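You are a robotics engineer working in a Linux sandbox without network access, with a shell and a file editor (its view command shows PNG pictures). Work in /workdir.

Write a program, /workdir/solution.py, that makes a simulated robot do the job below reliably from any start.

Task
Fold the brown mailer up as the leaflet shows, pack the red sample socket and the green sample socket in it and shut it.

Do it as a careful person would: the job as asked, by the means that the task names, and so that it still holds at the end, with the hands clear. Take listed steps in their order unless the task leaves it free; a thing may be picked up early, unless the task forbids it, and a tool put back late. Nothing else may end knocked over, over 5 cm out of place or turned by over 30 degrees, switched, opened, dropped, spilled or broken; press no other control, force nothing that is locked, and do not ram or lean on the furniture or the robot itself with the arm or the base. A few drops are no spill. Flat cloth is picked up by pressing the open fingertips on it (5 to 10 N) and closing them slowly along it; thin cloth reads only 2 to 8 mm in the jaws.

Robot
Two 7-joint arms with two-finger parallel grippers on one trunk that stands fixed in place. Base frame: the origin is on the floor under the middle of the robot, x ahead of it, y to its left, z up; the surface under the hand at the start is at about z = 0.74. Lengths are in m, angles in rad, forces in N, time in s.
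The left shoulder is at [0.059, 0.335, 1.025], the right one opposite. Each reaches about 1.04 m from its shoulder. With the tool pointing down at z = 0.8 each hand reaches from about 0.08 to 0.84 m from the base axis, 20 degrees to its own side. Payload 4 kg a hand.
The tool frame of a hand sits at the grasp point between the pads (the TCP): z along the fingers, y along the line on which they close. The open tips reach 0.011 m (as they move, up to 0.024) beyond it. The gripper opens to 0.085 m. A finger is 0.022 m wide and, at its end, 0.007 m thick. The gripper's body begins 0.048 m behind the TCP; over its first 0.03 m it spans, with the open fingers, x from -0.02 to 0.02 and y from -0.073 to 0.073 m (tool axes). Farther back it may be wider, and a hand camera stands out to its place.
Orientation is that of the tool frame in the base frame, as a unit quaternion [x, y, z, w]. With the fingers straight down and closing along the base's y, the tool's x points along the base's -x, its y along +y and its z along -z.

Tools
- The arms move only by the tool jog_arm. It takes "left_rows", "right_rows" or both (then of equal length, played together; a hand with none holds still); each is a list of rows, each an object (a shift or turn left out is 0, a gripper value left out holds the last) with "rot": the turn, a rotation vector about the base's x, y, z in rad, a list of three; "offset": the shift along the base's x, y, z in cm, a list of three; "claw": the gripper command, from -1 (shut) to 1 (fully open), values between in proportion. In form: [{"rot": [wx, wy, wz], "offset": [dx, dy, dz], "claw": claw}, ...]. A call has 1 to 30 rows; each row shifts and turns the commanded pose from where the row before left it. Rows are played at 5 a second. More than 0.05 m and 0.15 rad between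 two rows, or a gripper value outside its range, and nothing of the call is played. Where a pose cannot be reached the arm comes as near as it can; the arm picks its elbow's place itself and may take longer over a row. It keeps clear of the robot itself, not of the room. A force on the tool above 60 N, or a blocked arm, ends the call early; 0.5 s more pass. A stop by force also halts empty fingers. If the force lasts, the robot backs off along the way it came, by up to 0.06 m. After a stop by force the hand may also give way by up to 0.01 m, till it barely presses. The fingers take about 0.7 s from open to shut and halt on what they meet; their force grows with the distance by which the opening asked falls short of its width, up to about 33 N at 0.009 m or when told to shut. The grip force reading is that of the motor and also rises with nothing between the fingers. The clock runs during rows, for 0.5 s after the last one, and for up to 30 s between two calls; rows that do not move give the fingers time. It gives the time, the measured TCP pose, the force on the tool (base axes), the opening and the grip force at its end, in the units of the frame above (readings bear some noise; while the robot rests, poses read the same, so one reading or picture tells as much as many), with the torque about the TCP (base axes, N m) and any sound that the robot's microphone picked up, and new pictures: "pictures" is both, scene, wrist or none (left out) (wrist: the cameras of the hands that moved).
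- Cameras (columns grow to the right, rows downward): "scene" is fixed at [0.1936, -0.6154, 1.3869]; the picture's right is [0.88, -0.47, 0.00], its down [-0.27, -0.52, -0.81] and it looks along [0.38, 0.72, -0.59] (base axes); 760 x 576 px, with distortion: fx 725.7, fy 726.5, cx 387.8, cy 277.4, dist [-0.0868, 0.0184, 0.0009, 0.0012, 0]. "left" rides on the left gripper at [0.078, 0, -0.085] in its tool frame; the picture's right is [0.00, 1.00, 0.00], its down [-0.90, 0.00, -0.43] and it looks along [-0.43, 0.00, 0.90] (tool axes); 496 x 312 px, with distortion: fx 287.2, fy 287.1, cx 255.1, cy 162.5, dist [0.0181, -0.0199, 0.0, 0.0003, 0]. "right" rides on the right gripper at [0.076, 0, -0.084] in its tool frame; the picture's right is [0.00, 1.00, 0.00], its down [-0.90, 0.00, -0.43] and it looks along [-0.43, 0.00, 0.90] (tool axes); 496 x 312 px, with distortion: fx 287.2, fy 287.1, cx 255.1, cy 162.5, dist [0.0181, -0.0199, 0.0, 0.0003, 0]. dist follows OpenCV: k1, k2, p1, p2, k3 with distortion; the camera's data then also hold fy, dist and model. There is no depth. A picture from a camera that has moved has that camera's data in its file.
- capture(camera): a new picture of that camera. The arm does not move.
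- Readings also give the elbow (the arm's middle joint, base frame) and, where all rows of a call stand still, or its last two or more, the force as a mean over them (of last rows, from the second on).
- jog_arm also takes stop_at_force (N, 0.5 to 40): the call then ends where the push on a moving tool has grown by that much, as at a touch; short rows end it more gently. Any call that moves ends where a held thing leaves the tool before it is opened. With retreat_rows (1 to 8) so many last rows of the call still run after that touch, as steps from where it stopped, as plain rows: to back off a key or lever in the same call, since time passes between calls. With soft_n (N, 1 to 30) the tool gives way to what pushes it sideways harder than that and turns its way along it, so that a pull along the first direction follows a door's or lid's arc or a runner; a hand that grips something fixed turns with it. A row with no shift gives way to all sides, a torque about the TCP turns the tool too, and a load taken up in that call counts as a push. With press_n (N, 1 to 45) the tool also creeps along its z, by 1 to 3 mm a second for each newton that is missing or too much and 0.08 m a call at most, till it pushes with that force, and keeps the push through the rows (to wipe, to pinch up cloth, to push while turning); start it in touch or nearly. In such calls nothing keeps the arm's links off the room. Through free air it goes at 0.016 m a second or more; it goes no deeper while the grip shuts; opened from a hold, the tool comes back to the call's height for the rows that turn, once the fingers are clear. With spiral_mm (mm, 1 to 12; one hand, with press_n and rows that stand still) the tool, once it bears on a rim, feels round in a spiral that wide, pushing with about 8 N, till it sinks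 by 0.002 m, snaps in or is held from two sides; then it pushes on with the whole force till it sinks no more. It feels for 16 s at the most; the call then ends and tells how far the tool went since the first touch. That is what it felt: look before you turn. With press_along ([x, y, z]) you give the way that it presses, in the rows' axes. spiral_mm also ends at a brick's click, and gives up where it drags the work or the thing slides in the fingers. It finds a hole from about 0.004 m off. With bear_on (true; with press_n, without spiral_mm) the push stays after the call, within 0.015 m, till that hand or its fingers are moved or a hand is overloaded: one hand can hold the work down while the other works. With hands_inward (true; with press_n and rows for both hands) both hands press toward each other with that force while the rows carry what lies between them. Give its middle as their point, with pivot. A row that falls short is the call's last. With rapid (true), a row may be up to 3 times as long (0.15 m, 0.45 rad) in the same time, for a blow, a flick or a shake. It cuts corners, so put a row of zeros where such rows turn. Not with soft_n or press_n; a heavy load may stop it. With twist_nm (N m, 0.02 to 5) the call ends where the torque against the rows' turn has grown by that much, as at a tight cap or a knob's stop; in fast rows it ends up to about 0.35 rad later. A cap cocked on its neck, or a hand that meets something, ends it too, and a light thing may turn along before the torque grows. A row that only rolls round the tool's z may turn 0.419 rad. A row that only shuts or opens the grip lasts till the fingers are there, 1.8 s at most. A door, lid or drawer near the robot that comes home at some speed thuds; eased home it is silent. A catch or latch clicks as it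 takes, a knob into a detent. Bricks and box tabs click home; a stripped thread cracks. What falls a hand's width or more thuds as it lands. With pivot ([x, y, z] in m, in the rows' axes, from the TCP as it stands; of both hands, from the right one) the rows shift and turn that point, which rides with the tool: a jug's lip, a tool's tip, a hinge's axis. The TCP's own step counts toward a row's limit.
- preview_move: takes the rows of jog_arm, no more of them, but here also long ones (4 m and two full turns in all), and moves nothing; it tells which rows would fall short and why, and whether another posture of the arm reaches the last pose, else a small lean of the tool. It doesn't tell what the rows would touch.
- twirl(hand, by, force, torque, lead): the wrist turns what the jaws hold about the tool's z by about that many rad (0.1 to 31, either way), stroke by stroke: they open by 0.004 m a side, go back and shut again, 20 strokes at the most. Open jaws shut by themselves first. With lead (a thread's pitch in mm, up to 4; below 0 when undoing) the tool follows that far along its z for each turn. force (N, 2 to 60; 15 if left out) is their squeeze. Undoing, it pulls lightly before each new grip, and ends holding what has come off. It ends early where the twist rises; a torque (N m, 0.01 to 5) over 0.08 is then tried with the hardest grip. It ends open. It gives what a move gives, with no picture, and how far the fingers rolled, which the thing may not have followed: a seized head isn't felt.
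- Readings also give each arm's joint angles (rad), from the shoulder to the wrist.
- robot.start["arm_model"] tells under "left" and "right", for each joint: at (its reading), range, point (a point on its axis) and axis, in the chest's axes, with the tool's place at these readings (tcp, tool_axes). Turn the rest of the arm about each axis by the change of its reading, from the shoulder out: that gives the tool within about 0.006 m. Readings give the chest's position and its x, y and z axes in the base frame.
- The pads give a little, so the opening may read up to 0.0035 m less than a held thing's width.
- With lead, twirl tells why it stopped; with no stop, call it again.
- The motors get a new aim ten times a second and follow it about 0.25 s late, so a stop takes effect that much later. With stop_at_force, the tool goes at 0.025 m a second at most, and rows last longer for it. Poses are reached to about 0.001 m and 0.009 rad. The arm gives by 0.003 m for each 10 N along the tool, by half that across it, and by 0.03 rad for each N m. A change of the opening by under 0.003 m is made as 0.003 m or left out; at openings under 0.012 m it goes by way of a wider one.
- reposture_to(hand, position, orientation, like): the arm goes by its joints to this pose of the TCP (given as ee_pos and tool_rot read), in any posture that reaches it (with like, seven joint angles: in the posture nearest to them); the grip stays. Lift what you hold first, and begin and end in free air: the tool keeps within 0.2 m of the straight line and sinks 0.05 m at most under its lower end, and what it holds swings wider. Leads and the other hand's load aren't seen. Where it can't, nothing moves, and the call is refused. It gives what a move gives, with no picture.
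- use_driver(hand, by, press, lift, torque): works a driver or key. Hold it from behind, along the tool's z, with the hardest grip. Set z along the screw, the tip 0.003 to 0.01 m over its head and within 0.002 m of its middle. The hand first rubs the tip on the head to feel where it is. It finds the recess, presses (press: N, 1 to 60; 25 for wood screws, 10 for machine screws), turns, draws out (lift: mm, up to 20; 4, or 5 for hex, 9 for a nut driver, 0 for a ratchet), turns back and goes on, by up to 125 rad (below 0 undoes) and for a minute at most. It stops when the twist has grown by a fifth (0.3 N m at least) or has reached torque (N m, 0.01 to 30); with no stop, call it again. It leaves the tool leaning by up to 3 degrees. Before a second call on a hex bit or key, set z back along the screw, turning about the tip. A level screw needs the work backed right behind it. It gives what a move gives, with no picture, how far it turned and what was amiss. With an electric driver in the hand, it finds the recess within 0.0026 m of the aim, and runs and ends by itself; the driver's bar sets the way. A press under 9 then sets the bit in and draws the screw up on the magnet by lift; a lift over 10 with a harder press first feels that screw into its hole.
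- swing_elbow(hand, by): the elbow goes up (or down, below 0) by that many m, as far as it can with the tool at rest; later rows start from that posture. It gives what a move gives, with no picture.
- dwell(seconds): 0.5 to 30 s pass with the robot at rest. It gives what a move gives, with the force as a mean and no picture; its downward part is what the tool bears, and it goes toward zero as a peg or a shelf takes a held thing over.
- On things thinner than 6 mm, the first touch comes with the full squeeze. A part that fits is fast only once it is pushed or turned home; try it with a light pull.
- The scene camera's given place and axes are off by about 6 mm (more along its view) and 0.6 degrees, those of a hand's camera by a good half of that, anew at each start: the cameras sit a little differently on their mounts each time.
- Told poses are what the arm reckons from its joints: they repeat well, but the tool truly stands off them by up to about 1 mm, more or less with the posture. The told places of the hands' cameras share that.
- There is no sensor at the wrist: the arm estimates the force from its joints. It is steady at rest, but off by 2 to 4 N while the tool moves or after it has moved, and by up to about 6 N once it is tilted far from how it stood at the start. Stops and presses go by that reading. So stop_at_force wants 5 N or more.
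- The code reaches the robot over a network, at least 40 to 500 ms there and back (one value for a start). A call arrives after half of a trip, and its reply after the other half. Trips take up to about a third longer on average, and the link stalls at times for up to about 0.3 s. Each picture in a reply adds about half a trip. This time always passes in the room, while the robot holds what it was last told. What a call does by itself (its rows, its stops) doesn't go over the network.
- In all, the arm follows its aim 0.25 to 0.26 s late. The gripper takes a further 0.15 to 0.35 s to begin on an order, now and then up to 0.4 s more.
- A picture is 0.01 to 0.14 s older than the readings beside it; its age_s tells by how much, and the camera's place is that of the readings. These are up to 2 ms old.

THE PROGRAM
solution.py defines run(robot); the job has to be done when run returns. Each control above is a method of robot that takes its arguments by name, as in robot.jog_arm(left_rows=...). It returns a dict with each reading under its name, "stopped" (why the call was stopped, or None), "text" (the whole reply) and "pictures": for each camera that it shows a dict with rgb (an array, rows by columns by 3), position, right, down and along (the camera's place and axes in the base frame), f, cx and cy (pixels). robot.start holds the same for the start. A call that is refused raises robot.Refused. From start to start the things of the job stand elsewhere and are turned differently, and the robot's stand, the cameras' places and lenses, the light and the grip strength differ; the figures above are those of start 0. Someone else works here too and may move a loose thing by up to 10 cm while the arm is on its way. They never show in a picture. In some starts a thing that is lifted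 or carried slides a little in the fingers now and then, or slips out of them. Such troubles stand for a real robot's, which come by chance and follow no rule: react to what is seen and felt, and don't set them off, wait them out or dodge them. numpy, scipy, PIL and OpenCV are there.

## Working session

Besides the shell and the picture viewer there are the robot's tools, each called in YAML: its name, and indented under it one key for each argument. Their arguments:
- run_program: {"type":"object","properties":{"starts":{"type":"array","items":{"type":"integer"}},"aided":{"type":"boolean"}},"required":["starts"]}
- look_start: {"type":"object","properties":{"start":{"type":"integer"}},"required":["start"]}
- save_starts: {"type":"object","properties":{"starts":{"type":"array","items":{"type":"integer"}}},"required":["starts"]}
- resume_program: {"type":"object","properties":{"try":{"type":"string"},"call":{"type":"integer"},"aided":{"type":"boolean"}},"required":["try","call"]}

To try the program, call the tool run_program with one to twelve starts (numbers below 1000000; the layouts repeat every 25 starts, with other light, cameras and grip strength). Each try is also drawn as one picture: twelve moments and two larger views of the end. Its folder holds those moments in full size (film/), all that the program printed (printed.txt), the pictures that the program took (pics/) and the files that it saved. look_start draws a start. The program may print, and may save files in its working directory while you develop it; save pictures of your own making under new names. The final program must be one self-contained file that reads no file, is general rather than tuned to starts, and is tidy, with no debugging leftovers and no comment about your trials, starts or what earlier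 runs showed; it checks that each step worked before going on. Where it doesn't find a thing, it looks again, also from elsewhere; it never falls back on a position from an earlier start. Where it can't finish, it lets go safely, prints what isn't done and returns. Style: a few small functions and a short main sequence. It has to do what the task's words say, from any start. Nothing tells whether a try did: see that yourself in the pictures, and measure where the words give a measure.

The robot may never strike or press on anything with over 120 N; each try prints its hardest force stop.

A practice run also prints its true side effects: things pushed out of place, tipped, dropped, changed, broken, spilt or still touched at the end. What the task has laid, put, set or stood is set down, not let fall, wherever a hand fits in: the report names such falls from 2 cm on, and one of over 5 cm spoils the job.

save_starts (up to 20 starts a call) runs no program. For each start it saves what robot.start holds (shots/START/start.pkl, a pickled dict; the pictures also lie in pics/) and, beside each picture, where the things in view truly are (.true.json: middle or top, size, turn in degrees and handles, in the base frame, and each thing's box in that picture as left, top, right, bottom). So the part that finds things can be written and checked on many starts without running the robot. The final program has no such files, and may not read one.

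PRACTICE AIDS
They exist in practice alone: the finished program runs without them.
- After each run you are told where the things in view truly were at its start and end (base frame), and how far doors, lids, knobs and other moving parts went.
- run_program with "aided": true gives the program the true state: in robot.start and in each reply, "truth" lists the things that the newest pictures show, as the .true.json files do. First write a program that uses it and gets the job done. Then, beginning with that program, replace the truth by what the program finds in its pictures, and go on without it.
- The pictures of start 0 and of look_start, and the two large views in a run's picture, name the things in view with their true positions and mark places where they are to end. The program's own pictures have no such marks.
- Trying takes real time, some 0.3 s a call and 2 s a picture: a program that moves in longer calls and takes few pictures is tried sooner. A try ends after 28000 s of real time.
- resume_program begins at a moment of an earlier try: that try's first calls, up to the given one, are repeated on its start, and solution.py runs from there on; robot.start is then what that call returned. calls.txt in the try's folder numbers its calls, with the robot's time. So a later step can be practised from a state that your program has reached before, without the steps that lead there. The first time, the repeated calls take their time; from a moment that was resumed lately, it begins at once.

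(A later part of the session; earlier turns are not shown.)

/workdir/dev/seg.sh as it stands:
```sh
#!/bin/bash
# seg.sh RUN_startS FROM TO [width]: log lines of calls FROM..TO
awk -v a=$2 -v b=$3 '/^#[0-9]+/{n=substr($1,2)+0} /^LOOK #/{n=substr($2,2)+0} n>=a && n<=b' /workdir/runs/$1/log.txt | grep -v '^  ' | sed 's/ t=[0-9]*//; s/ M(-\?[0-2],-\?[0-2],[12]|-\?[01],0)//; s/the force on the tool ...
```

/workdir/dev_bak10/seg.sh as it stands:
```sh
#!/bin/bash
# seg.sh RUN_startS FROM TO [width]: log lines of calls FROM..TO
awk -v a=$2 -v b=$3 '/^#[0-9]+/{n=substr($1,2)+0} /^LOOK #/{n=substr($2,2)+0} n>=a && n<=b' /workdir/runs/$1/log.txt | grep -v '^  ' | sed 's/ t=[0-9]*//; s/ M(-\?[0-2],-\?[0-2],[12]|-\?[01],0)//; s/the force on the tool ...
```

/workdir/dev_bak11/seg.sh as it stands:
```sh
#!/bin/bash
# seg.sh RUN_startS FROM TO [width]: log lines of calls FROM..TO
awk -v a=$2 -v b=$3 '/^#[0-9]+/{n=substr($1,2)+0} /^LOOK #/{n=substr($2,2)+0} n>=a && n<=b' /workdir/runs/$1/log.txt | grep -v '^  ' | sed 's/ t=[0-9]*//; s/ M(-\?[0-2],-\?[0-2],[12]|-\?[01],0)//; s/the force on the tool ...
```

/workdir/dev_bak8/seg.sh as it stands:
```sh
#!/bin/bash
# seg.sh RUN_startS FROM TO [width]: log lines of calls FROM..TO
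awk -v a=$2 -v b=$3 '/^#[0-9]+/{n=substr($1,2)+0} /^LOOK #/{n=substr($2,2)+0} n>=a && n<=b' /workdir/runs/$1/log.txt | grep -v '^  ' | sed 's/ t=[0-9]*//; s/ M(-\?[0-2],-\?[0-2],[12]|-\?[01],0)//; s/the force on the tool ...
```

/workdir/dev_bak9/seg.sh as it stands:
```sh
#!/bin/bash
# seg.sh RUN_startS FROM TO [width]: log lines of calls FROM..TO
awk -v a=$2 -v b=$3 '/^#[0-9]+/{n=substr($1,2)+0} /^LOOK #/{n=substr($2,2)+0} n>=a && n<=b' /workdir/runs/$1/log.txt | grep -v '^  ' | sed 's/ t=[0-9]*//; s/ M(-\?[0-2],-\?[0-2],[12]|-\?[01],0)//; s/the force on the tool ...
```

```bash
cd /workdir; wc -l dev/*.py; cat dev/main.py; cat dev/pack.py
```

```text
    13 dev/cam.py
   247 dev/core.py
   156 dev/core_v2.py
    44 dev/dbg.py
    79 dev/dev.py
    93 dev/e.py
    20 dev/e1.py
    24 dev/e2.py
    29 dev/e3.py
    18 dev/e4.py
   343 dev/eyes.py
    23 dev/kin.py
     7 dev/lay.py
     8 dev/lay2.py
     8 dev/lay3.py
    77 dev/lib0.py
    22 dev/loc.py
    11 dev/locks.py
   108 dev/main.py
    23 dev/map.py
     9 dev/mkformed.py
    38 dev/off.py
    83 dev/pack.py
    15 dev/sheet.py
   203 dev/sim.py
   373 dev/steps.py
   151 dev/steps_v1.py
   239 dev/steps_v2.py
    79 dev/x.py
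  2543 total


# ---------------------------------------------------------------- the job


def attempt(hands, eyes, step, expected, done=None):
    """Takes a step and looks at the result, up to five times. step is told how often it has been tried."""
    for tried in range(5):
        hands.ready()
        try:
            step(tried)
        except Failed as trouble:
            print("A step broke off:", trouble)
            hands.back_off()
        folded = eyes.check(expected)
        if done() if done else folded:
            return
    raise Failed("five tries did not do it")


def farther_hand(hands, x, y):
    return max(NAME, key=lambda side: hands.span(side, x, y))


def find_sockets(eyes):
    return [eyes.find_socket(colour) for colour in COLOURS]


def shift(hands, eyes, mover, place):
    """Brings the mailer to a handier place, if it isn't there. The work goes on wherever it ends."""
    def there():
        return np.all(np.abs(hands.place - place) < [7, 7, 2.9])

    with suppress(Failed):
        if not there():
            attempt(hands, eyes, lambda tried: mover(hands, farther_hand(hands, -54, 10), place), {}, there)


def find_things(hands, eyes):
    hands.ready()
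    eyes.find_mailer()
    shift(hands, eyes, drag_flat, flat_place(find_sockets(eyes), hands.place))


def fold_front(hands, eyes):
    side = farther_hand(hands, -134, 25)
    attempt(hands, eyes, lambda tried: fold_front_wall(hands, side, eyes.angles["front"], 2 * tried), {"front": 86},
            lambda: eyes.angles["front"] > 81)


def fold_back(hands, eyes):
    sockets = find_sockets(eyes)
    side = min(NAME, key=lambda side: root_trouble(sockets, side, hands.place))
    attempt(hands, eyes, lambda tried: raise_back_wall(hands, side, 2 * tried), {"back": 42})
    attempt(hands, eyes, lambda tried: crease_back_wall(hands, side, 3 * tried), {"back": 86},
            lambda: eyes.angles["back"] > 83)


def fold_all_ears(hands, eyes):
    shift(hands, eyes, slide_box, best_place(find_sockets(eyes), hands.place))
    for side in NAME:
        attempt(hands, eyes, lambda tried: fold_ears(hands, side), {("front ear", side): 84, ("back ear", side): 84})


def fold_sides(hands, eyes):
    for side in (RIGHT, LEFT):
        attempt(hands, eyes, lambda tried: raise_side_wall(hands, side, 2 * tried), {("outer", side): 39})
    for side in NAME:
        upright = ["front", "back"] + [(name, side) for name in ("outer", "top", "inner", "front ear", "back ear")]
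        hands.heard = ""
        attempt(hands, eyes, lambda tried: lock_side_wall(hands, side, eyes.angles), dict.fromkeys(upright, 88),
                lambda: hands.heard.count("click") >= 2 and eyes.angles["outer", side] > 80)


def pack_sockets(hands, eyes):
    slot = LEFT if hands.local(eyes.find_socket("red"))[1] > hands.local(eyes.find_socket("green"))[1] else RIGHT
    for colour, slot in zip(COLOURS, (slot, -slot)):
        attempt(hands, eyes, lambda tried: pack_socket(hands, eyes, colour, slot), {},
                lambda: np.all(np.abs(hands.local(eyes.find_socket(colour), slot)[:2] - [0, SLOT_Y]) < [22, 16]))


def shut_mailer(hands, eyes):
    x, y, _ = hands.origin
    if abs(hands.yaw) > 8 or x < 410 or abs(y) > 100:
        shift(hands, eyes, slide_box, np.r_[max(x, 420), np.clip(y, -95, 95), 0])
    attempt(hands, eyes, lambda tried: fold_flap(hands, LEFT if hands.origin[1] < 0 else RIGHT), {"flap": 46})
    for side in NAME:
        attempt(hands, eyes, lambda tried: fold_wing(hands, side), {("wing", side): 95})
    attempt(hands, eyes, lambda tried: shut_lid(hands, RIGHT), {"lid": 91, "flap": 88}, lambda: eyes.angles["lid"] > 84)


STAGES = {"finding the mailer": find_things, "the front wall": fold_front, "the back wall": fold_back,
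          "the ears": fold_all_ears, "the side walls": fold_sides, "packing the sockets": pack_sockets,
          "shutting the lid": shut_mailer}


def run(robot):
    hands = Hands(robot)
    eyes = Eyes(hands)
    for number, stage in enumerate(STAGES.values()):
        try:
            stage(hands, eyes)
        except (Failed, robot.Refused) as trouble:
            with suppress(Failed, robot.Refused):
                hands.back_off()
            print(f"Stopped: {trouble}. Not done: {', '.join(list(STAGES)[number:])}.")
            return
    print("The mailer is folded, packed and shut.")


# ---------------------------------------------------------------- packing

COLOURS = ("red", "green")
SLOT_Y = 36.0
GRIP_Z, HOVER_Z, CARRY_Z, LOOK_Z = 30.0, 72.0, 125.0, 200.0


def grip_pose(hands, side, socket, crosswise):
    """The way to take a socket, across its width or else its length, that keeps the hand's camera clear of the lid."""
    x, y, _ = hands.local(np.r_[socket[:2], TABLE], side)
    turn = (side * (socket[2] - hands.yaw) + 90 * crosswise + 190) % 180 - 190

    def cost(pose):
        camera = pose[:2] + 105 * np.array([cos(pose[3]), sin(pose[3])])
        room = np.linalg.norm(np.maximum(np.abs(camera - [70, 0]) - [25, 142], 0))
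        strain = np.linalg.norm(hands.within_reach(side, pose) - pose)
        return max(0, 55 - room) + strain + abs(pose[3] - hands.tip(side)[3]) / 15

    return min((np.r_[x, y, GRIP_Z + 8 * crosswise, t, 8 * cos(t), 8 * sin(t), 70] for t in (turn, turn + 180) if t < 135), key=cost)


def straddle_socket(hands, eyes, side, colour):
    """Comes down over a socket in stages and looks again at each, until it stands between the fingers.

    Tells whether it had to come crosswise, because something beside the socket was in the way."""
    pose, height, crosswise = np.r_[hands.local(eyes.find_socket(colour), side), -165, 0, 0, OPEN], LOOK_Z, False
    for _ in range(12):
        hands.move({side: [at(z=max(hands.tip(side)[2], height)), at(*pose[:2], height, *pose[3:]), at()]})
        socket = eyes.sight(side, colour)
        if socket is None and height == LOOK_Z:
            break
        if socket is None:
            height = LOOK_Z
            continue
        aim, pose = pose, grip_pose(hands, side, socket, crosswise)
        if height == LOOK_Z or np.linalg.norm((pose - aim)[:4]) > 15:
            height = CARRY_Z
        elif height == CARRY_Z:
            height = HOVER_Z
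        else:
            blocked = hands.move({side: [at(*pose[:2], HOVER_Z - 5, *pose[3:]), at(*pose), at()]}, stop_at_force=8)
            stayed = eyes.still_there(side, colour, socket)
            if stayed and not blocked:
                return crosswise
            height, crosswise = LOOK_Z, stayed != crosswise
    raise Failed(f"the fingers did not get round the {colour} socket")


def holding(hands, side):
    return 44 < hands.opening(side) < 60


def carry(hands, side, path, **options):
    """Moves a socket and makes sure that it is still in the fingers."""
    touched = hands.move({side: path}, **options)
    if not holding(hands, side):
        raise Failed("the socket is not in the fingers")
    return touched


def pack_socket(hands, eyes, colour, slot):
    """Sets a socket down in the box's left or right half, or beside the box to take it anew if it would not fit."""
    side = LEFT if hands.local(eyes.find_socket(colour))[1] > 0 else RIGHT
    crosswise = straddle_socket(hands, eyes, side, colour)
    x, y, _, turn, lean_x, lean_y, _ = hands.tip(side)
    lean = max(lean_x * cos(turn) + lean_y * sin(turn), 4)
    beside = at(-5, 215, step=30)
    hands.grip(side, 36)
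    try:
        carry(hands, side, [at(z=45, step=10), at(z=CARRY_Z, step=30)])
        if x > 50 or y > 85:
            carry(hands, side, [at(y=max(y, 215), step=30), beside])
        if not crosswise:
            carry(hands, side, [at(turn=-180, lean_x=-lean, lean_y=0), at(0, side * slot * SLOT_Y, step=30), at(z=110)])
        if crosswise or carry(hands, side, [at(z=GRIP_Z + 22)], stop_at_force=10):
            carry(hands, side, [at(z=CARRY_Z, step=20), beside])
    finally:
        if holding(hands, side):
            hands.move({side: [at(z=GRIP_Z - 12, step=4)]}, stop_at_force=8)
            hands.grip(side, hands.opening(side) + 10)
    hands.move({side: [at(z=CARRY_Z, step=20)]})
```

```bash
cd /workdir; dev/seg.sh 061_start220 200 320 200; cat runs/061_start220/printed.txt | tail -20
```

```text
#200 e_walls r(-65,52,58) F(-1,-1,1) j-43,48,103 e134 l(60,55,135) F(1,-1,-1) j-59,30,91 e127 o2.8 M(3,-1,2|0,0) front=89 
#201 e_walls r(-77,53,130) F(-0,-1,1) j-50,57,107 e137 M(3,-0,2|0,0) 
#202 side_wal r(-19,120,91) F(-0,-0,2) j-65,23,148 e126 M(3,-1,2|0,0) Rbe=89 Rfe=89 Rinner=13 Router=86 Rwalltop=5 
#203 side_wal r(-19,72,59) F(-1,-0,2) j-52,19,137 e130 Rinner=24 Router=90 Rwalltop=66 
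#204 wait 
#205 _side_wa r(-19,80,17) F(-0,-2,2) j-28,40,118 e133 Rinner=57 Rwalltop=99 
#206 _side_wa r(-19,92,20) F(0,-1,2) j-28,40,119 e133 o9.3 M(3,-1,2|0,0) Rinner=109 Rwalltop=71 
#207 grip22 r(-19,92,20) F(-0,-2,2) j-28,40,119 e133 M(3,-1,2|0,0) Rinner=102 Rwalltop=78 
#208 _side_wa r(-19,92,14) F(-0,-2,1) j-28,39,119 e133 M(3,-1,2|0,0) 
#209 grip0 r(-19,92,14) F(-1,-2,1) j-28,39,118 e133 o9.3 M(3,-1,2|0,0) 
#210 _side_wa r(-18,91,13) F(-1,0,17) j-28,39,118 e133 o9.3 M(3,-0,2|0,0) 
#211 wait M(3,-0,2|0,0) Rwalltop=80 
#212 grip28 r(-18,91,13) F(0,-1,3) j-28,39,118 e133 M(3,-1,2|0,0) Rinner=100 
#213 _side_wa r(-19,92,109) F(0,-1,0) j-35,53,124 e137 M(3,-1,2|0,0) 
#214 side_wal r(-15,89,110) F(-0,-2,2) j-35,53,123 e137 M(3,-1,2|0,0) 
#215 grip0 r(-15,89,109) F(-0,-2,2) j-35,53,123 e137 M(3,-1,2|0,0) 
#216 side_wal r(-15,88,71) F(-3,0,19) j-32,47,121 e136 M(3,-0,1|0,0) Rinner=90 Rwalltop=90 heard: click, click
#217 wait M(3,-0,1|0,0) 
#218 side_wal r(-16,89,121) F(-0,-2,0) j-36,54,124 e138 M(3,-1,2|0,0) 
#219 grip30 l(60,55,136) F(1,-2,-1) j-59,30,91 e127 M(3,-1,1|0,0) 
#220 side_wal l(63,169,216) F(0,-2,-2) j-64,54,92 e130 M(3,-1,1|0,0) 
#221  l(-10,150,250) F(1,1,-1) j-83,58,125 e138 r(-10,150,249) F(0,-1,-1) j-47,57,145 e142 M(3,-1,1|0,0) 
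#224  l(-10,151,250) F(0,0,2) j-36,58,-17 e144 r(-11,150,250) F(-0,-2,1) j-11,60,-15 e143 M(3,-1,1|0,0) 
LOOK #226 lock R (433,31,3) e(-0,-0,-0.4) mis0.005 [89,88,1]
#227  l(101,229,249) F(-1,0,-2) j-67,81,124 e136 r(102,229,249) F(-0,-1,1) j-40,78,135 e137 
#230 socket l(-10,150,251) F(1,1,-2) j-85,60,121 e137 r(-10,151,250) F(1,-1,0) j-54,57,141 e141 
#231 dle_sock l(199,270,199) F(-0,-1,-1) j-60,83,133 e129 
SIGHT #232 red z199 (621,311) e(-1.6,-0.4,179)
#233 dle_sock l(199,272,126) F(-1,-1,-2) j-54,65,112 e130 
SIGHT #234 red z126 (621,311) e(-2.0,-0.0,179)
#235 dle_sock l(201,271,71) F(1,0,-1) j-50,58,107 e128 
SIGHT #236 red z71 (623,310) e(-3.0,1.2,180)
#237 dle_sock l(201,269,39) F(-1,-2,-1) j-47,55,105 e127 stopped in row 2 (left hand): the force on the tool changed by as much as was asked; the commanded pose now lies on the row's line, as far alon
SIGHT still True 0.03 (623,310) e(-3.0,1.2,180)
#239 dle_sock l(203,271,200) F(0,1,-1) j-56,74,116 e133 
SIGHT #240 red z200 (621,310) e(-1.6,0.4,-180)
#241 dle_sock l(200,270,125) F(2,-1,-2) j-32,75,36 e130 
SIGHT #242 red z125 (620,312) e(-1.8,-1.3,-1)
#243 dle_sock l(200,272,72) F(0,-1,-2) j-30,68,35 e128 
SIGHT #244 red z72 (620,312) e(-1.9,-2.0,-1)
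#245 dle_sock l(200,273,37) F(0,-2,-1) j-29,64,34 e127 
SIGHT still True 0.10 (620,312) e(-1.9,-2.0,-1)
#247 grip36 l(200,274,34) F(0,-1,-1) j-29,64,34 e127 o53.6 
#248  l(200,273,127) F(0,-1,-4) j-32,75,38 e130 o53.6 
#249  l(-5,215,128) F(-0,-0,-2) j-37,58,19 e140 o53.3 
#250  l(-5,215,127) F(0,1,-2) j-37,58,19 e139 o53.3 
#252  l(-5,215,51) F(-0,-1,0) j-31,46,13 e136 stopped in row 16 (left hand): the force on the tool changed by as much as was asked; the commanded pose now lies on the row's line, as far along as the t
#252 socket l(-5,215,51) F(-0,-1,0) j-31,46,13 e136 stopped in row 16 (left hand): the force on the tool changed by as much as was asked; the commanded pose now lies on the row's line, as far along as
#253 grip46 l(-5,215,53) F(0,-1,-1) j-31,46,13 e136 
#254 socket l(-5,215,125) F(-0,-2,-3) j-36,57,20 e139 
#255  l(-9,150,249) F(2,0,-2) j-31,59,-16 e144 o82.8 r(-10,150,250) F(-0,-1,0) j-54,57,141 e141 
#258  l(-11,149,249) F(2,-1,-1) j-76,57,132 e140 r(-10,150,250) F(-1,-2,-0) j-15,60,-16 e143 
LOOK #260 pack_socket red (432,31,3) e(-1,-0,-0.4) mis0.005 [89,89,-1]
#261 dle_sock l(20,174,200) F(1,-1,-0) j-57,65,117 e139 
SIGHT #262 red z200 None
STOPPED pack_socket red the fingers did not get round the red socket
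#265 grip85 l(20,174,200) F(1,-1,-0) j-57,65,117 e139 
#266 off l(19,175,310) F(2,-0,-2) j-62,82,124 e141 
#267  l(-10,150,250) F(0,-0,-1) j-72,57,136 e141 r(-10,150,250) F(0,-2,0) j-15,59,-17 e143 
#270  l(-10,150,250) F(1,-1,-1) j-29,59,-15 e144 r(-10,150,250) F(-0,-2,2) j-53,57,142 e142 
LOOK #272 pack_socket red (433,31,2) e(-0,-0,-0.5) mis0.005 [90,89,-0]
#273 dle_sock l(28,171,200) F(1,-2,0) j-61,67,115 e138 
SIGHT #274 red z200 None
STOPPED pack_socket red the fingers did not get round the red socket
#277 grip85 l(28,171,201) F(0,-2,0) j-61,67,115 e138 
#278 off l(28,171,312) F(-1,-1,-2) j-65,84,122 e140 
#279  l(-9,151,250) F(0,-2,-2) j-77,57,131 e140 r(-10,149,250) F(0,-1,1) j-53,57,142 e142 
#282  l(-10,150,250) F(1,-0,-2) j-32,58,-16 e144 r(-10,150,251) F(0,-1,1) j-14,60,-17 e143 
LOOK #284 pack_socket red (432,31,2) e(-1,0,-0.5) mis0.005 [90,88,0]
#285 dle_sock l(21,174,200) F(0,-1,-1) j-65,67,113 e138 
SIGHT #286 red z200 None
STOPPED pack_socket red the fingers did not get round the red socket
#289 grip85 l(21,174,200) F(0,-1,-1) j-65,67,113 e138 
#290 off l(22,174,311) F(2,0,0) j-71,84,119 e140 
#291  l(-11,151,250) F(-0,-0,-2) j-82,59,126 e138 r(-10,150,250) F(-0,-2,0) j-14,59,-16 e143 
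#294  l(-10,151,250) F(1,-1,-2) j-35,58,-17 e144 r(-10,150,250) F(1,-1,1) j-52,57,143 e142 
LOOK #296 pack_socket red (433,31,3) e(-0,0,-0.5) mis0.005 [89,88,-0]
#297 dle_sock l(19,173,200) F(1,-2,-2) j-67,69,110 e137 
SIGHT #298 red z200 None
STOPPED pack_socket red the fingers did not get round the red socket
#301 grip85 l(20,173,200) F(1,-2,-2) j-67,69,110 e137 
#302 off l(20,172,311) F(1,-1,-1) j-74,85,116 e139 
#303  l(-10,151,250) F(1,-0,-2) j-85,59,122 e137 r(-10,149,250) F(1,-2,1) j-52,57,143 e142 
#306  l(-10,150,250) F(0,-1,-0) j-37,58,-18 e144 r(-11,151,250) F(-1,-2,1) j-14,59,-15 e143 
LOOK #308 pack_socket red (432,31,2) e(-1,0,-0.5) mis0.005 [90,88,0]
FAILED five tries did not do it
A step broke off: the fingers did not get round the red socket
A step broke off: the fingers did not get round the red socket
A step broke off: the fingers did not get round the red socket
A step broke off: the fingers did not get round the red socket
```

```bash
cd /workdir; sed -n 245,256p runs/061_start220/calls.txt | cut -c1-400; cat dev/dev.py; cat dev/core.py
```

```text
245 589.9 s jog_arm
246 590.1 s capture
247 591.5 s jog_arm
248 593.1 s jog_arm
249 595.6 s jog_arm
250 596.7 s jog_arm
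251 598.2 s jog_arm
252 602.1 s jog_arm
253 603.4 s jog_arm
254 604.8 s jog_arm
255 608.7 s jog_arm
256 608.9 s capture


# ---- development only (perception logging) ----
ANG = {}; DATA = []; SHOTS = []
TN = {'front': 'front wall', 'back': 'back wall', 'lid': 'lid', 'flap': 'tuck flap'}
for sd in NAME:
    for k, n in (('front ear', 'front ear'), ('back ear', 'back ear'), ('wing', 'lid wing'), ('outer', 'outer wall'), ('top', 'wall top'), ('inner', 'inner wall')): TN[k, sd] = NAME[sd] + ' ' + n
class Spy:
    def __init__(s, robot): s.r = robot; s.start = robot.start; s.Refused = robot.Refused
    def __getattr__(s, k): return getattr(s.r, k)
    def capture(s, camera):
        out = s.r.capture(camera=camera); NCALL[0] += 1; s.last = out
        for t in out.get('truth', []):
            if t['name'].startswith('brown mailer ') and 'now' in t: ANG[t['name'][13:]] = t['now']
            if 'sample socket' in t['name'] or t['name'] == 'brown mailer': ANG[t['name']] = t
        return out
_view, _survey, _check, _sight, _still, _find, _fm = Eyes.view, Eyes.survey, Eyes.check, Eyes.sight, Eyes.still_there, Eyes.find_socket, Eyes.find_mailer
def view(e, side):
    v = _view(e, side); h = e.hands
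    SHOTS.append((side, h.tip(side)[3], h.robot.last['pictures'][NAME[side]], h.measured(side), h.opening(side))); return v
def survey(e):
    ANG.clear(); return _survey(e)
def keep(e, tag, n, **k):
    h = e.hands; m = ANG.get('brown mailer')
    o, yaw = (np.array(m['centre']) * 1000, (m['yaw'] + 180) % 180 - 90) if m else (h.origin.copy(), h.yaw)
    DATA.append(dict(tag=tag, call=NCALL[0], views=SHOTS[-n:], angles=dict(ANG), origin=o, yaw=yaw, state=(h.origin.copy(), h.yaw, dict(e.angles), dict(e.mounts), dict(h.heading)), **k))
    return o, yaw, m
def tell(e, tag, n, exp={}):
    h = e.hands; o, yaw, m = keep(e, tag, n, expected=exp); t = ''
    for k, a in e.angles.items():
        tr = ANG.get(TN[k])
        if k in exp and (len(exp) < 4 or abs(a - exp[k]) > 5) or tr is not None and abs(tr - a) > 7: t += f" {short(TN[k])}={a:.0f}/{'?' if tr is None else round(tr)}"
    t += ' [%.0f,%.0f,%.0f]' % (e.angles['front'], e.angles['back'], e.angles['lid'])
    mis = Fit(Mailer(), e.views[:4], card, e.mounts).misfit(np.r_[h.origin[:2], h.yaw, list(e.angles.values())])
    say(f"LOOK #{NCALL[0]} {tag} ({h.origin[0]:.0f},{h.origin[1]:.0f},{h.yaw:.0f})" + (' e(%.0f,%.0f,%.1f)' % (*(h.origin - o)[:2], h.yaw - yaw) if m else '') + (f' mis{mis:.3f}' if mis > .004 else '') + t)
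    say('  truth', ' '.join(f'{short(k)}={v:.0f}' for k, v in sorted(ANG.items()) if not isinstance(v, dict) and abs(v) > 3))
def check(e, exp):
    ok = _check(e, exp); tell(e, STEP[0] + ('' if ok else ' NOT'), 4, exp); return ok
def find_mailer(e):
    _fm(e); tell(e, 'flat', 8); say('  mounts', e.mounts)
def serr(c, w):
    t = ANG.get(c + ' sample socket')
    if w is None or not t: return f'{w}'
    a = t['yaw'] + 90; d = spin(-a).apply(np.r_[w[:2] - np.array(t['centre'][:2]) * 1000, 0]) - [6.5, 0, 0]
    return f"({w[0]:.0f},{w[1]:.0f}) e({d[0]:.1f},{d[1]:.1f}" + (f",{(w[2] - a + 180) % 360 - 180:.0f})" if abs(w[2]) < 600 else ')') + (f" tilt{t['tilt']}" if t['tilt'] else '')
def sight(e, side, c):
    ANG.pop(c + ' sample socket', None); w = _sight(e, side, c); keep(e, 'socket ' + c, 1); say(f'SIGHT #{NCALL[0]}', c, 'z%.0f' % e.hands.tip(side)[2], serr(c, w)); return w
def still(e, side, c, w):
    ok = _still(e, side, c, w); keep(e, 'between ' + c, 1, socket=w)
    say('SIGHT still', ok, '%.2f' % Fit(Socket(), [View(side, SHOTS[-1][2], *SHOTS[-1][3], SHOTS[-1][4])], tint(c), e.mounts).misfit(w), serr(c, w)); return ok
def find(e, c):
    n = len(SHOTS); w = _find(e, c)
    if len(SHOTS) > n: keep(e, 'scan ' + c, len(SHOTS) - n)
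    say('  find', c, len(SHOTS) - n, serr(c, w)); return w
Eyes.view, Eyes.survey, Eyes.check, Eyes.sight, Eyes.still_there, Eyes.find_socket, Eyes.find_mailer = view, survey, check, sight, still, find, find_mailer
STEP = ['']
def named(f):
    def g(*a, **k):
        STEP[0] = f.__name__.replace('fold_', '').replace('_side', '').replace('_wall', '') + (' ' + a[2] if f.__name__ == 'pack_socket' else ' ' + 'RL'[a[1] > 0])
        try: return f(*a, **k)
        except Failed as x: say('STOPPED', STEP[0], x); raise
    return g
for n in 'drag_flat fold_front_wall raise_back_wall crease_back_wall slide_box fold_ears raise_side_wall lock_side_wall pack_socket fold_flap fold_wing shut_lid'.split(): globals()[n] = named(globals()[n])
_grip = Hands.grip
def grip(h, side, gap):
    o = _grip(h, side, gap); show(h, 'grip%.0f' % gap, [side]); return o
Hands.grip = grip
def restore(h, e, st, call):
    h.origin, h.yaw, e.angles, e.mounts, h.heading = np.array(st[0]), st[1], st[2], {k: np.array(v) for k, v in st[3].items()}, st[4]; NCALL[0] = call
_ready = Hands.ready
def ready(h):
    j = {s: np.degrees(h.state[NAME[s] + '_joint angles']).round().astype(int).tolist() for s in NAME}; n = NCALL[0]; _ready(h)
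    say('NOTE reposture' if NCALL[0] > n else '  joints', j[1], j[-1])
Hands.ready = ready
_re = Hands.raise_elbow
def raise_elbow(h, side):
    n = NCALL[0]; _re(h, side)
    if NCALL[0] > n: show(h, 'ELBOW', [side])
Hands.raise_elbow = raise_elbow
from contextlib import suppress

import cv2
import numpy as np
from scipy.ndimage import binary_fill_holes
from scipy.spatial.transform import Rotation

LEFT, RIGHT = 1, -1
NAME = {LEFT: "left", RIGHT: "right"}
FIELDS = ("x", "y", "z", "turn", "lean_x", "lean_y", "gap")
OPEN = 85.0
TABLE = 740.0
X, Y, Z = np.eye(3)
SHOULDER = np.array([59.0, 335.0, 1025.0])
POSTURE = np.array([-5, 24, -48, 84, 20, 70, 145])


class Failed(Exception):
    """A step did not work."""


def sin(degrees):
    return np.sin(np.radians(degrees))


def cos(degrees):
    return np.cos(np.radians(degrees))


def spin(degrees):
    return Rotation.from_euler("z", degrees, degrees=True)


def attitude(turn, lean_x, lean_y):
    """Fingers down, the camera's side turned from x, the wrist leaning toward x and y."""
    lean = Rotation.from_rotvec([-lean_y, lean_x, 0], degrees=True)
    return lean * spin(turn) * Rotation.from_quat([1, 0, 0, 0])


def finger_length(gap):
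    """How far the fingertips stand beyond the TCP at this opening."""
    return np.sqrt(57.5 ** 2 - (gap / 2 - 5.5) ** 2) - 33


def at(x=None, y=None, z=None, turn=None, lean_x=None, lean_y=None, gap=None, step=42):
    """A waypoint of the fingertips; what is left out stays. step is mm a row."""
    return np.array([x, y, z, turn, lean_x, lean_y, gap, step], float)


def against(point, normal, turn, lean_x, lean_y, gap=0, step=12):
    """The waypoint at which the fingertips' corner touches a face at this point."""
    axes = attitude(turn, lean_x, lean_y).as_matrix()[:, :2]
    facing = np.asarray(normal, float) @ axes
    tip = point + axes @ (np.clip(3 * facing, -1, 1) * [11, gap / 2 + 6.6])
    return at(*tip, turn, lean_x, lean_y, gap, step)


class Hands:
    """Moves both hands in the mailer's frame, with y counted toward each hand's own side."""

    def __init__(self, robot):
        self.robot = robot
        self.state = dict(robot.start)
        self.origin = np.array([400.0, 0.0, TABLE])
        self.yaw = 0.0
        self.heard = ""
        self.gap = {side: self.opening(side) for side in NAME}
        self.goal = {side: self.measured(side) for side in NAME}
        self.aim = dict(self.goal)
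        self.heading = {side: -side * 180.0 for side in NAME}

    @property
    def place(self):
        """The mailer's x, y and yaw."""
        return np.r_[self.origin[:2], self.yaw]

    @place.setter
    def place(self, place):
        self.origin[:2], self.yaw = place[:2], place[2]

    def measured(self, side):
        return (np.array(self.state[NAME[side] + "_ee_pos"]) * 1000,
                Rotation.from_quat(self.state[NAME[side] + "_tool_rot"]))

    def opening(self, side):
        return self.state[NAME[side] + "_opening"] * 1000

    def force(self, side):
        return spin(-self.yaw).apply(self.state[NAME[side] + "_ft_force"]) * [1, side, 1]

    def local(self, point, side=LEFT):
        """A point of the base frame in the mailer's frame."""
        return spin(-self.yaw).apply(point - self.origin) * [1, side, 1]

    def span(self, side, x, y):
        """How far a place on the mailer lies from a shoulder, seen from above."""
        return np.linalg.norm((self.local(SHOULDER * [1, side, 1], side) - [x, y, 0])[:2])

    def to_base(self, side, pose):
        x, y, z, turn, lean_x, lean_y, gap = pose
        tool = spin(self.yaw) * attitude(side * turn, lean_x, side * lean_y)
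        tip = self.origin + spin(self.yaw).apply([x, side * y, z])
        return tip - tool.apply([0, 0, finger_length(gap)]), tool

    def from_base(self, side, tcp, tool, gap):
        tip = self.local(tcp + tool.apply([0, 0, finger_length(gap)]), side)
        tool = spin(-self.yaw) * tool
        up = tool.apply([0, 0, -1])
        lean_x, lean_y = np.degrees(up[:2] / np.sinc(np.arccos(np.clip(up[2], -1, 1)) / np.pi))
        turn = (attitude(0, lean_x, lean_y).inv() * tool).as_rotvec(degrees=True)[2]
        last = self.heading[side] - self.yaw
        turn = last + (-turn - last + 180) % 360 - 180
        return np.array([*tip, side * turn, lean_x, side * lean_y, gap])

    def tip(self, side):
        return self.from_base(side, *self.measured(side), self.opening(side))

    def within_reach(self, side, pose):
        """Leans the hand as far as it takes to keep the wrist at a distance that the arm can span."""
        pose = pose.copy()
        for _ in range(40):
            tcp, tool = self.to_base(side, pose)
            arm = tcp - tool.apply([0, 0, 310]) - SHOULDER * [1, side, 1]
            span = np.linalg.norm(arm)
            if 265 < span < 715:
                break
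            outward = spin(-self.yaw).apply(arm)[:2] * [1, side] / np.linalg.norm(arm[:2])
            pose[4:6] += outward * np.sign(500 - span)
        return pose

    def rows(self, side, path):
        pose = self.from_base(side, *self.goal[side], self.gap[side])
        tcp, tool = self.aim[side]
        rows = []
        for waypoint in path:
            goal = self.within_reach(side, np.where(np.isnan(waypoint[:7]), pose, waypoint[:7]))
            change = goal - pose
            swing = np.linalg.norm(change[4:6]) + abs(change[3])
            count = int(np.ceil(max(np.linalg.norm(change[:3]) / waypoint[7], swing / 7.5, abs(change[6]) / 20, 1)))
            for i in range(1, count + 1):
                next_tcp, next_tool = self.to_base(side, pose + change * i / count)
                rows.append({"offset": list((next_tcp - tcp) / 10),
                             "rot": list((next_tool * tool.inv()).as_rotvec()),
                             "claw": float(np.clip((pose[6] + change[6] * i / count) / OPEN * 2 - 1, -1, 1))})
                tcp, tool = next_tcp, next_tool
            pose = goal
        self.aim[side] = self.goal[side] = tcp, tool
        self.gap[side] = pose[6]
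        self.heading[side] = side * pose[3] + self.yaw
        return rows

    def note(self, reply):
        self.state.update(reply)
        self.heard += reply["text"]

    def move(self, paths, **options):
        """Plays each hand's waypoints together; tells whether a touch that was asked for ended the move."""
        rows = {side: self.rows(side, path) for side, path in paths.items()}
        count = max(map(len, rows.values()))
        for first in range(0, count, 30):
            batch = {NAME[side] + "_rows": (own + [{}] * count)[first:min(first + 30, count)]
                     for side, own in rows.items()}
            self.note(self.robot.jog_arm(**batch, **options))
            stopped = self.state["stopped"]
            if stopped or "out of reach" in self.state["text"]:
                self.settle(*NAME)
                if stopped and "left the tool" in stopped:
                    return self.move({side: self.remainder(side, path) for side, path in paths.items()}, **options)
                if stopped and options:
                    return True
                raise Failed(stopped or "a hand cannot reach its place")
        for side in paths:
            if self.tip(side)[2] > 100 and np.linalg.norm(self.force(side)) < 7:
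                self.aim[side] = self.measured(side)
        return False

    def remainder(self, side, path):
        """The waypoints that still lie ahead of a hand that was stopped on its way."""
        places = [self.tip(side)[:3]]
        for waypoint in path:
            places.append(np.where(np.isnan(waypoint[:3]), places[-1], waypoint[:3]))
        return path[np.argmin(np.linalg.norm(places[1:] - places[0], axis=1)):]

    def back_off(self):
        """Loosens the grip of the hands that are down at the work and draws them back along their fingers."""
        self.settle(*NAME)
        low = [side for side in NAME if self.tip(side)[2] < 215]
        for side in low:
            self.grip(side, min(self.opening(side) + 16, OPEN))
        for side in low:
            tip = self.tip(side)
            back = attitude(*tip[3:6]).apply([0, 0, -1])
            with suppress(Failed):
                self.move({side: [at(*tip[:3] + 110 * back, step=20)]})
        self.ready()

    def grip(self, side, gap):
        """Opens or shuts the fingers where they are and tells their opening once they have stopped."""
        self.gap[side] = gap
        for _ in range(3):
            before = self.opening(side)
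            self.note(self.robot.jog_arm(**{NAME[side] + "_rows": [{"claw": gap / OPEN * 2 - 1}]}))
            if self.state["stopped"]:
                self.settle(*NAME)
            if self.opening(side) > gap - 4 and (before < gap or self.opening(side) < before - 2):
                break
        return self.opening(side)

    def bear_down(self, side, force):
        """Deepens a hand's press until it bears on the work with this force."""
        for _ in range(4):
            missing = force - self.force(side)[2]
            if missing < 4:
                return
            depth = self.from_base(side, *self.goal[side], self.gap[side])[2]
            self.move({side: [at(z=depth - min(missing / 2.4, 9), step=6)]})
        if self.force(side)[2] < force / 2:
            raise Failed("the hand found nothing to press on")

    def ready(self):
        """Brings an arm whose joints have wound up back to its usual posture, high above the work."""
        for side in sorted(NAME, key=lambda side: -side * self.aim[side][0][1]):
            usual = np.r_[POSTURE[:6], -25 - side * self.heading[side]]
            if np.abs(np.degrees(self.state[NAME[side] + "_joint angles"]) - usual).max() > 50:
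                with suppress(Failed):
                    self.move({side: [at(z=340)]})
                self.note(self.robot.reposture_to(hand=NAME[side], position=[0.45, side * 0.24, 1.11],
                                                  orientation=[0, 1, 0, 0], like=list(np.radians(POSTURE))))
                self.heading[side] = -side * 180.0
                self.settle(side)
                if self.tip(side)[1] < 150:
                    with suppress(Failed):
                        self.move({side: [at(-10, 190, turn=-150)]})

    def raise_elbow(self, side):
        """Swings an elbow that has sunk back up, to keep the arm off the table."""
        sunk = 1.25 - self.state[NAME[side] + "_elbow"][2]
        if sunk > 0.05:
            self.note(self.robot.swing_elbow(hand=NAME[side], by=sunk))

    def settle(self, *sides):
        """Takes the measured pose of hands that are free as their aim."""
        for side in sides:
            self.aim[side] = self.goal[side] = self.measured(side)

    def wait(self, seconds):
        self.note(self.robot.dwell(seconds=seconds))
```

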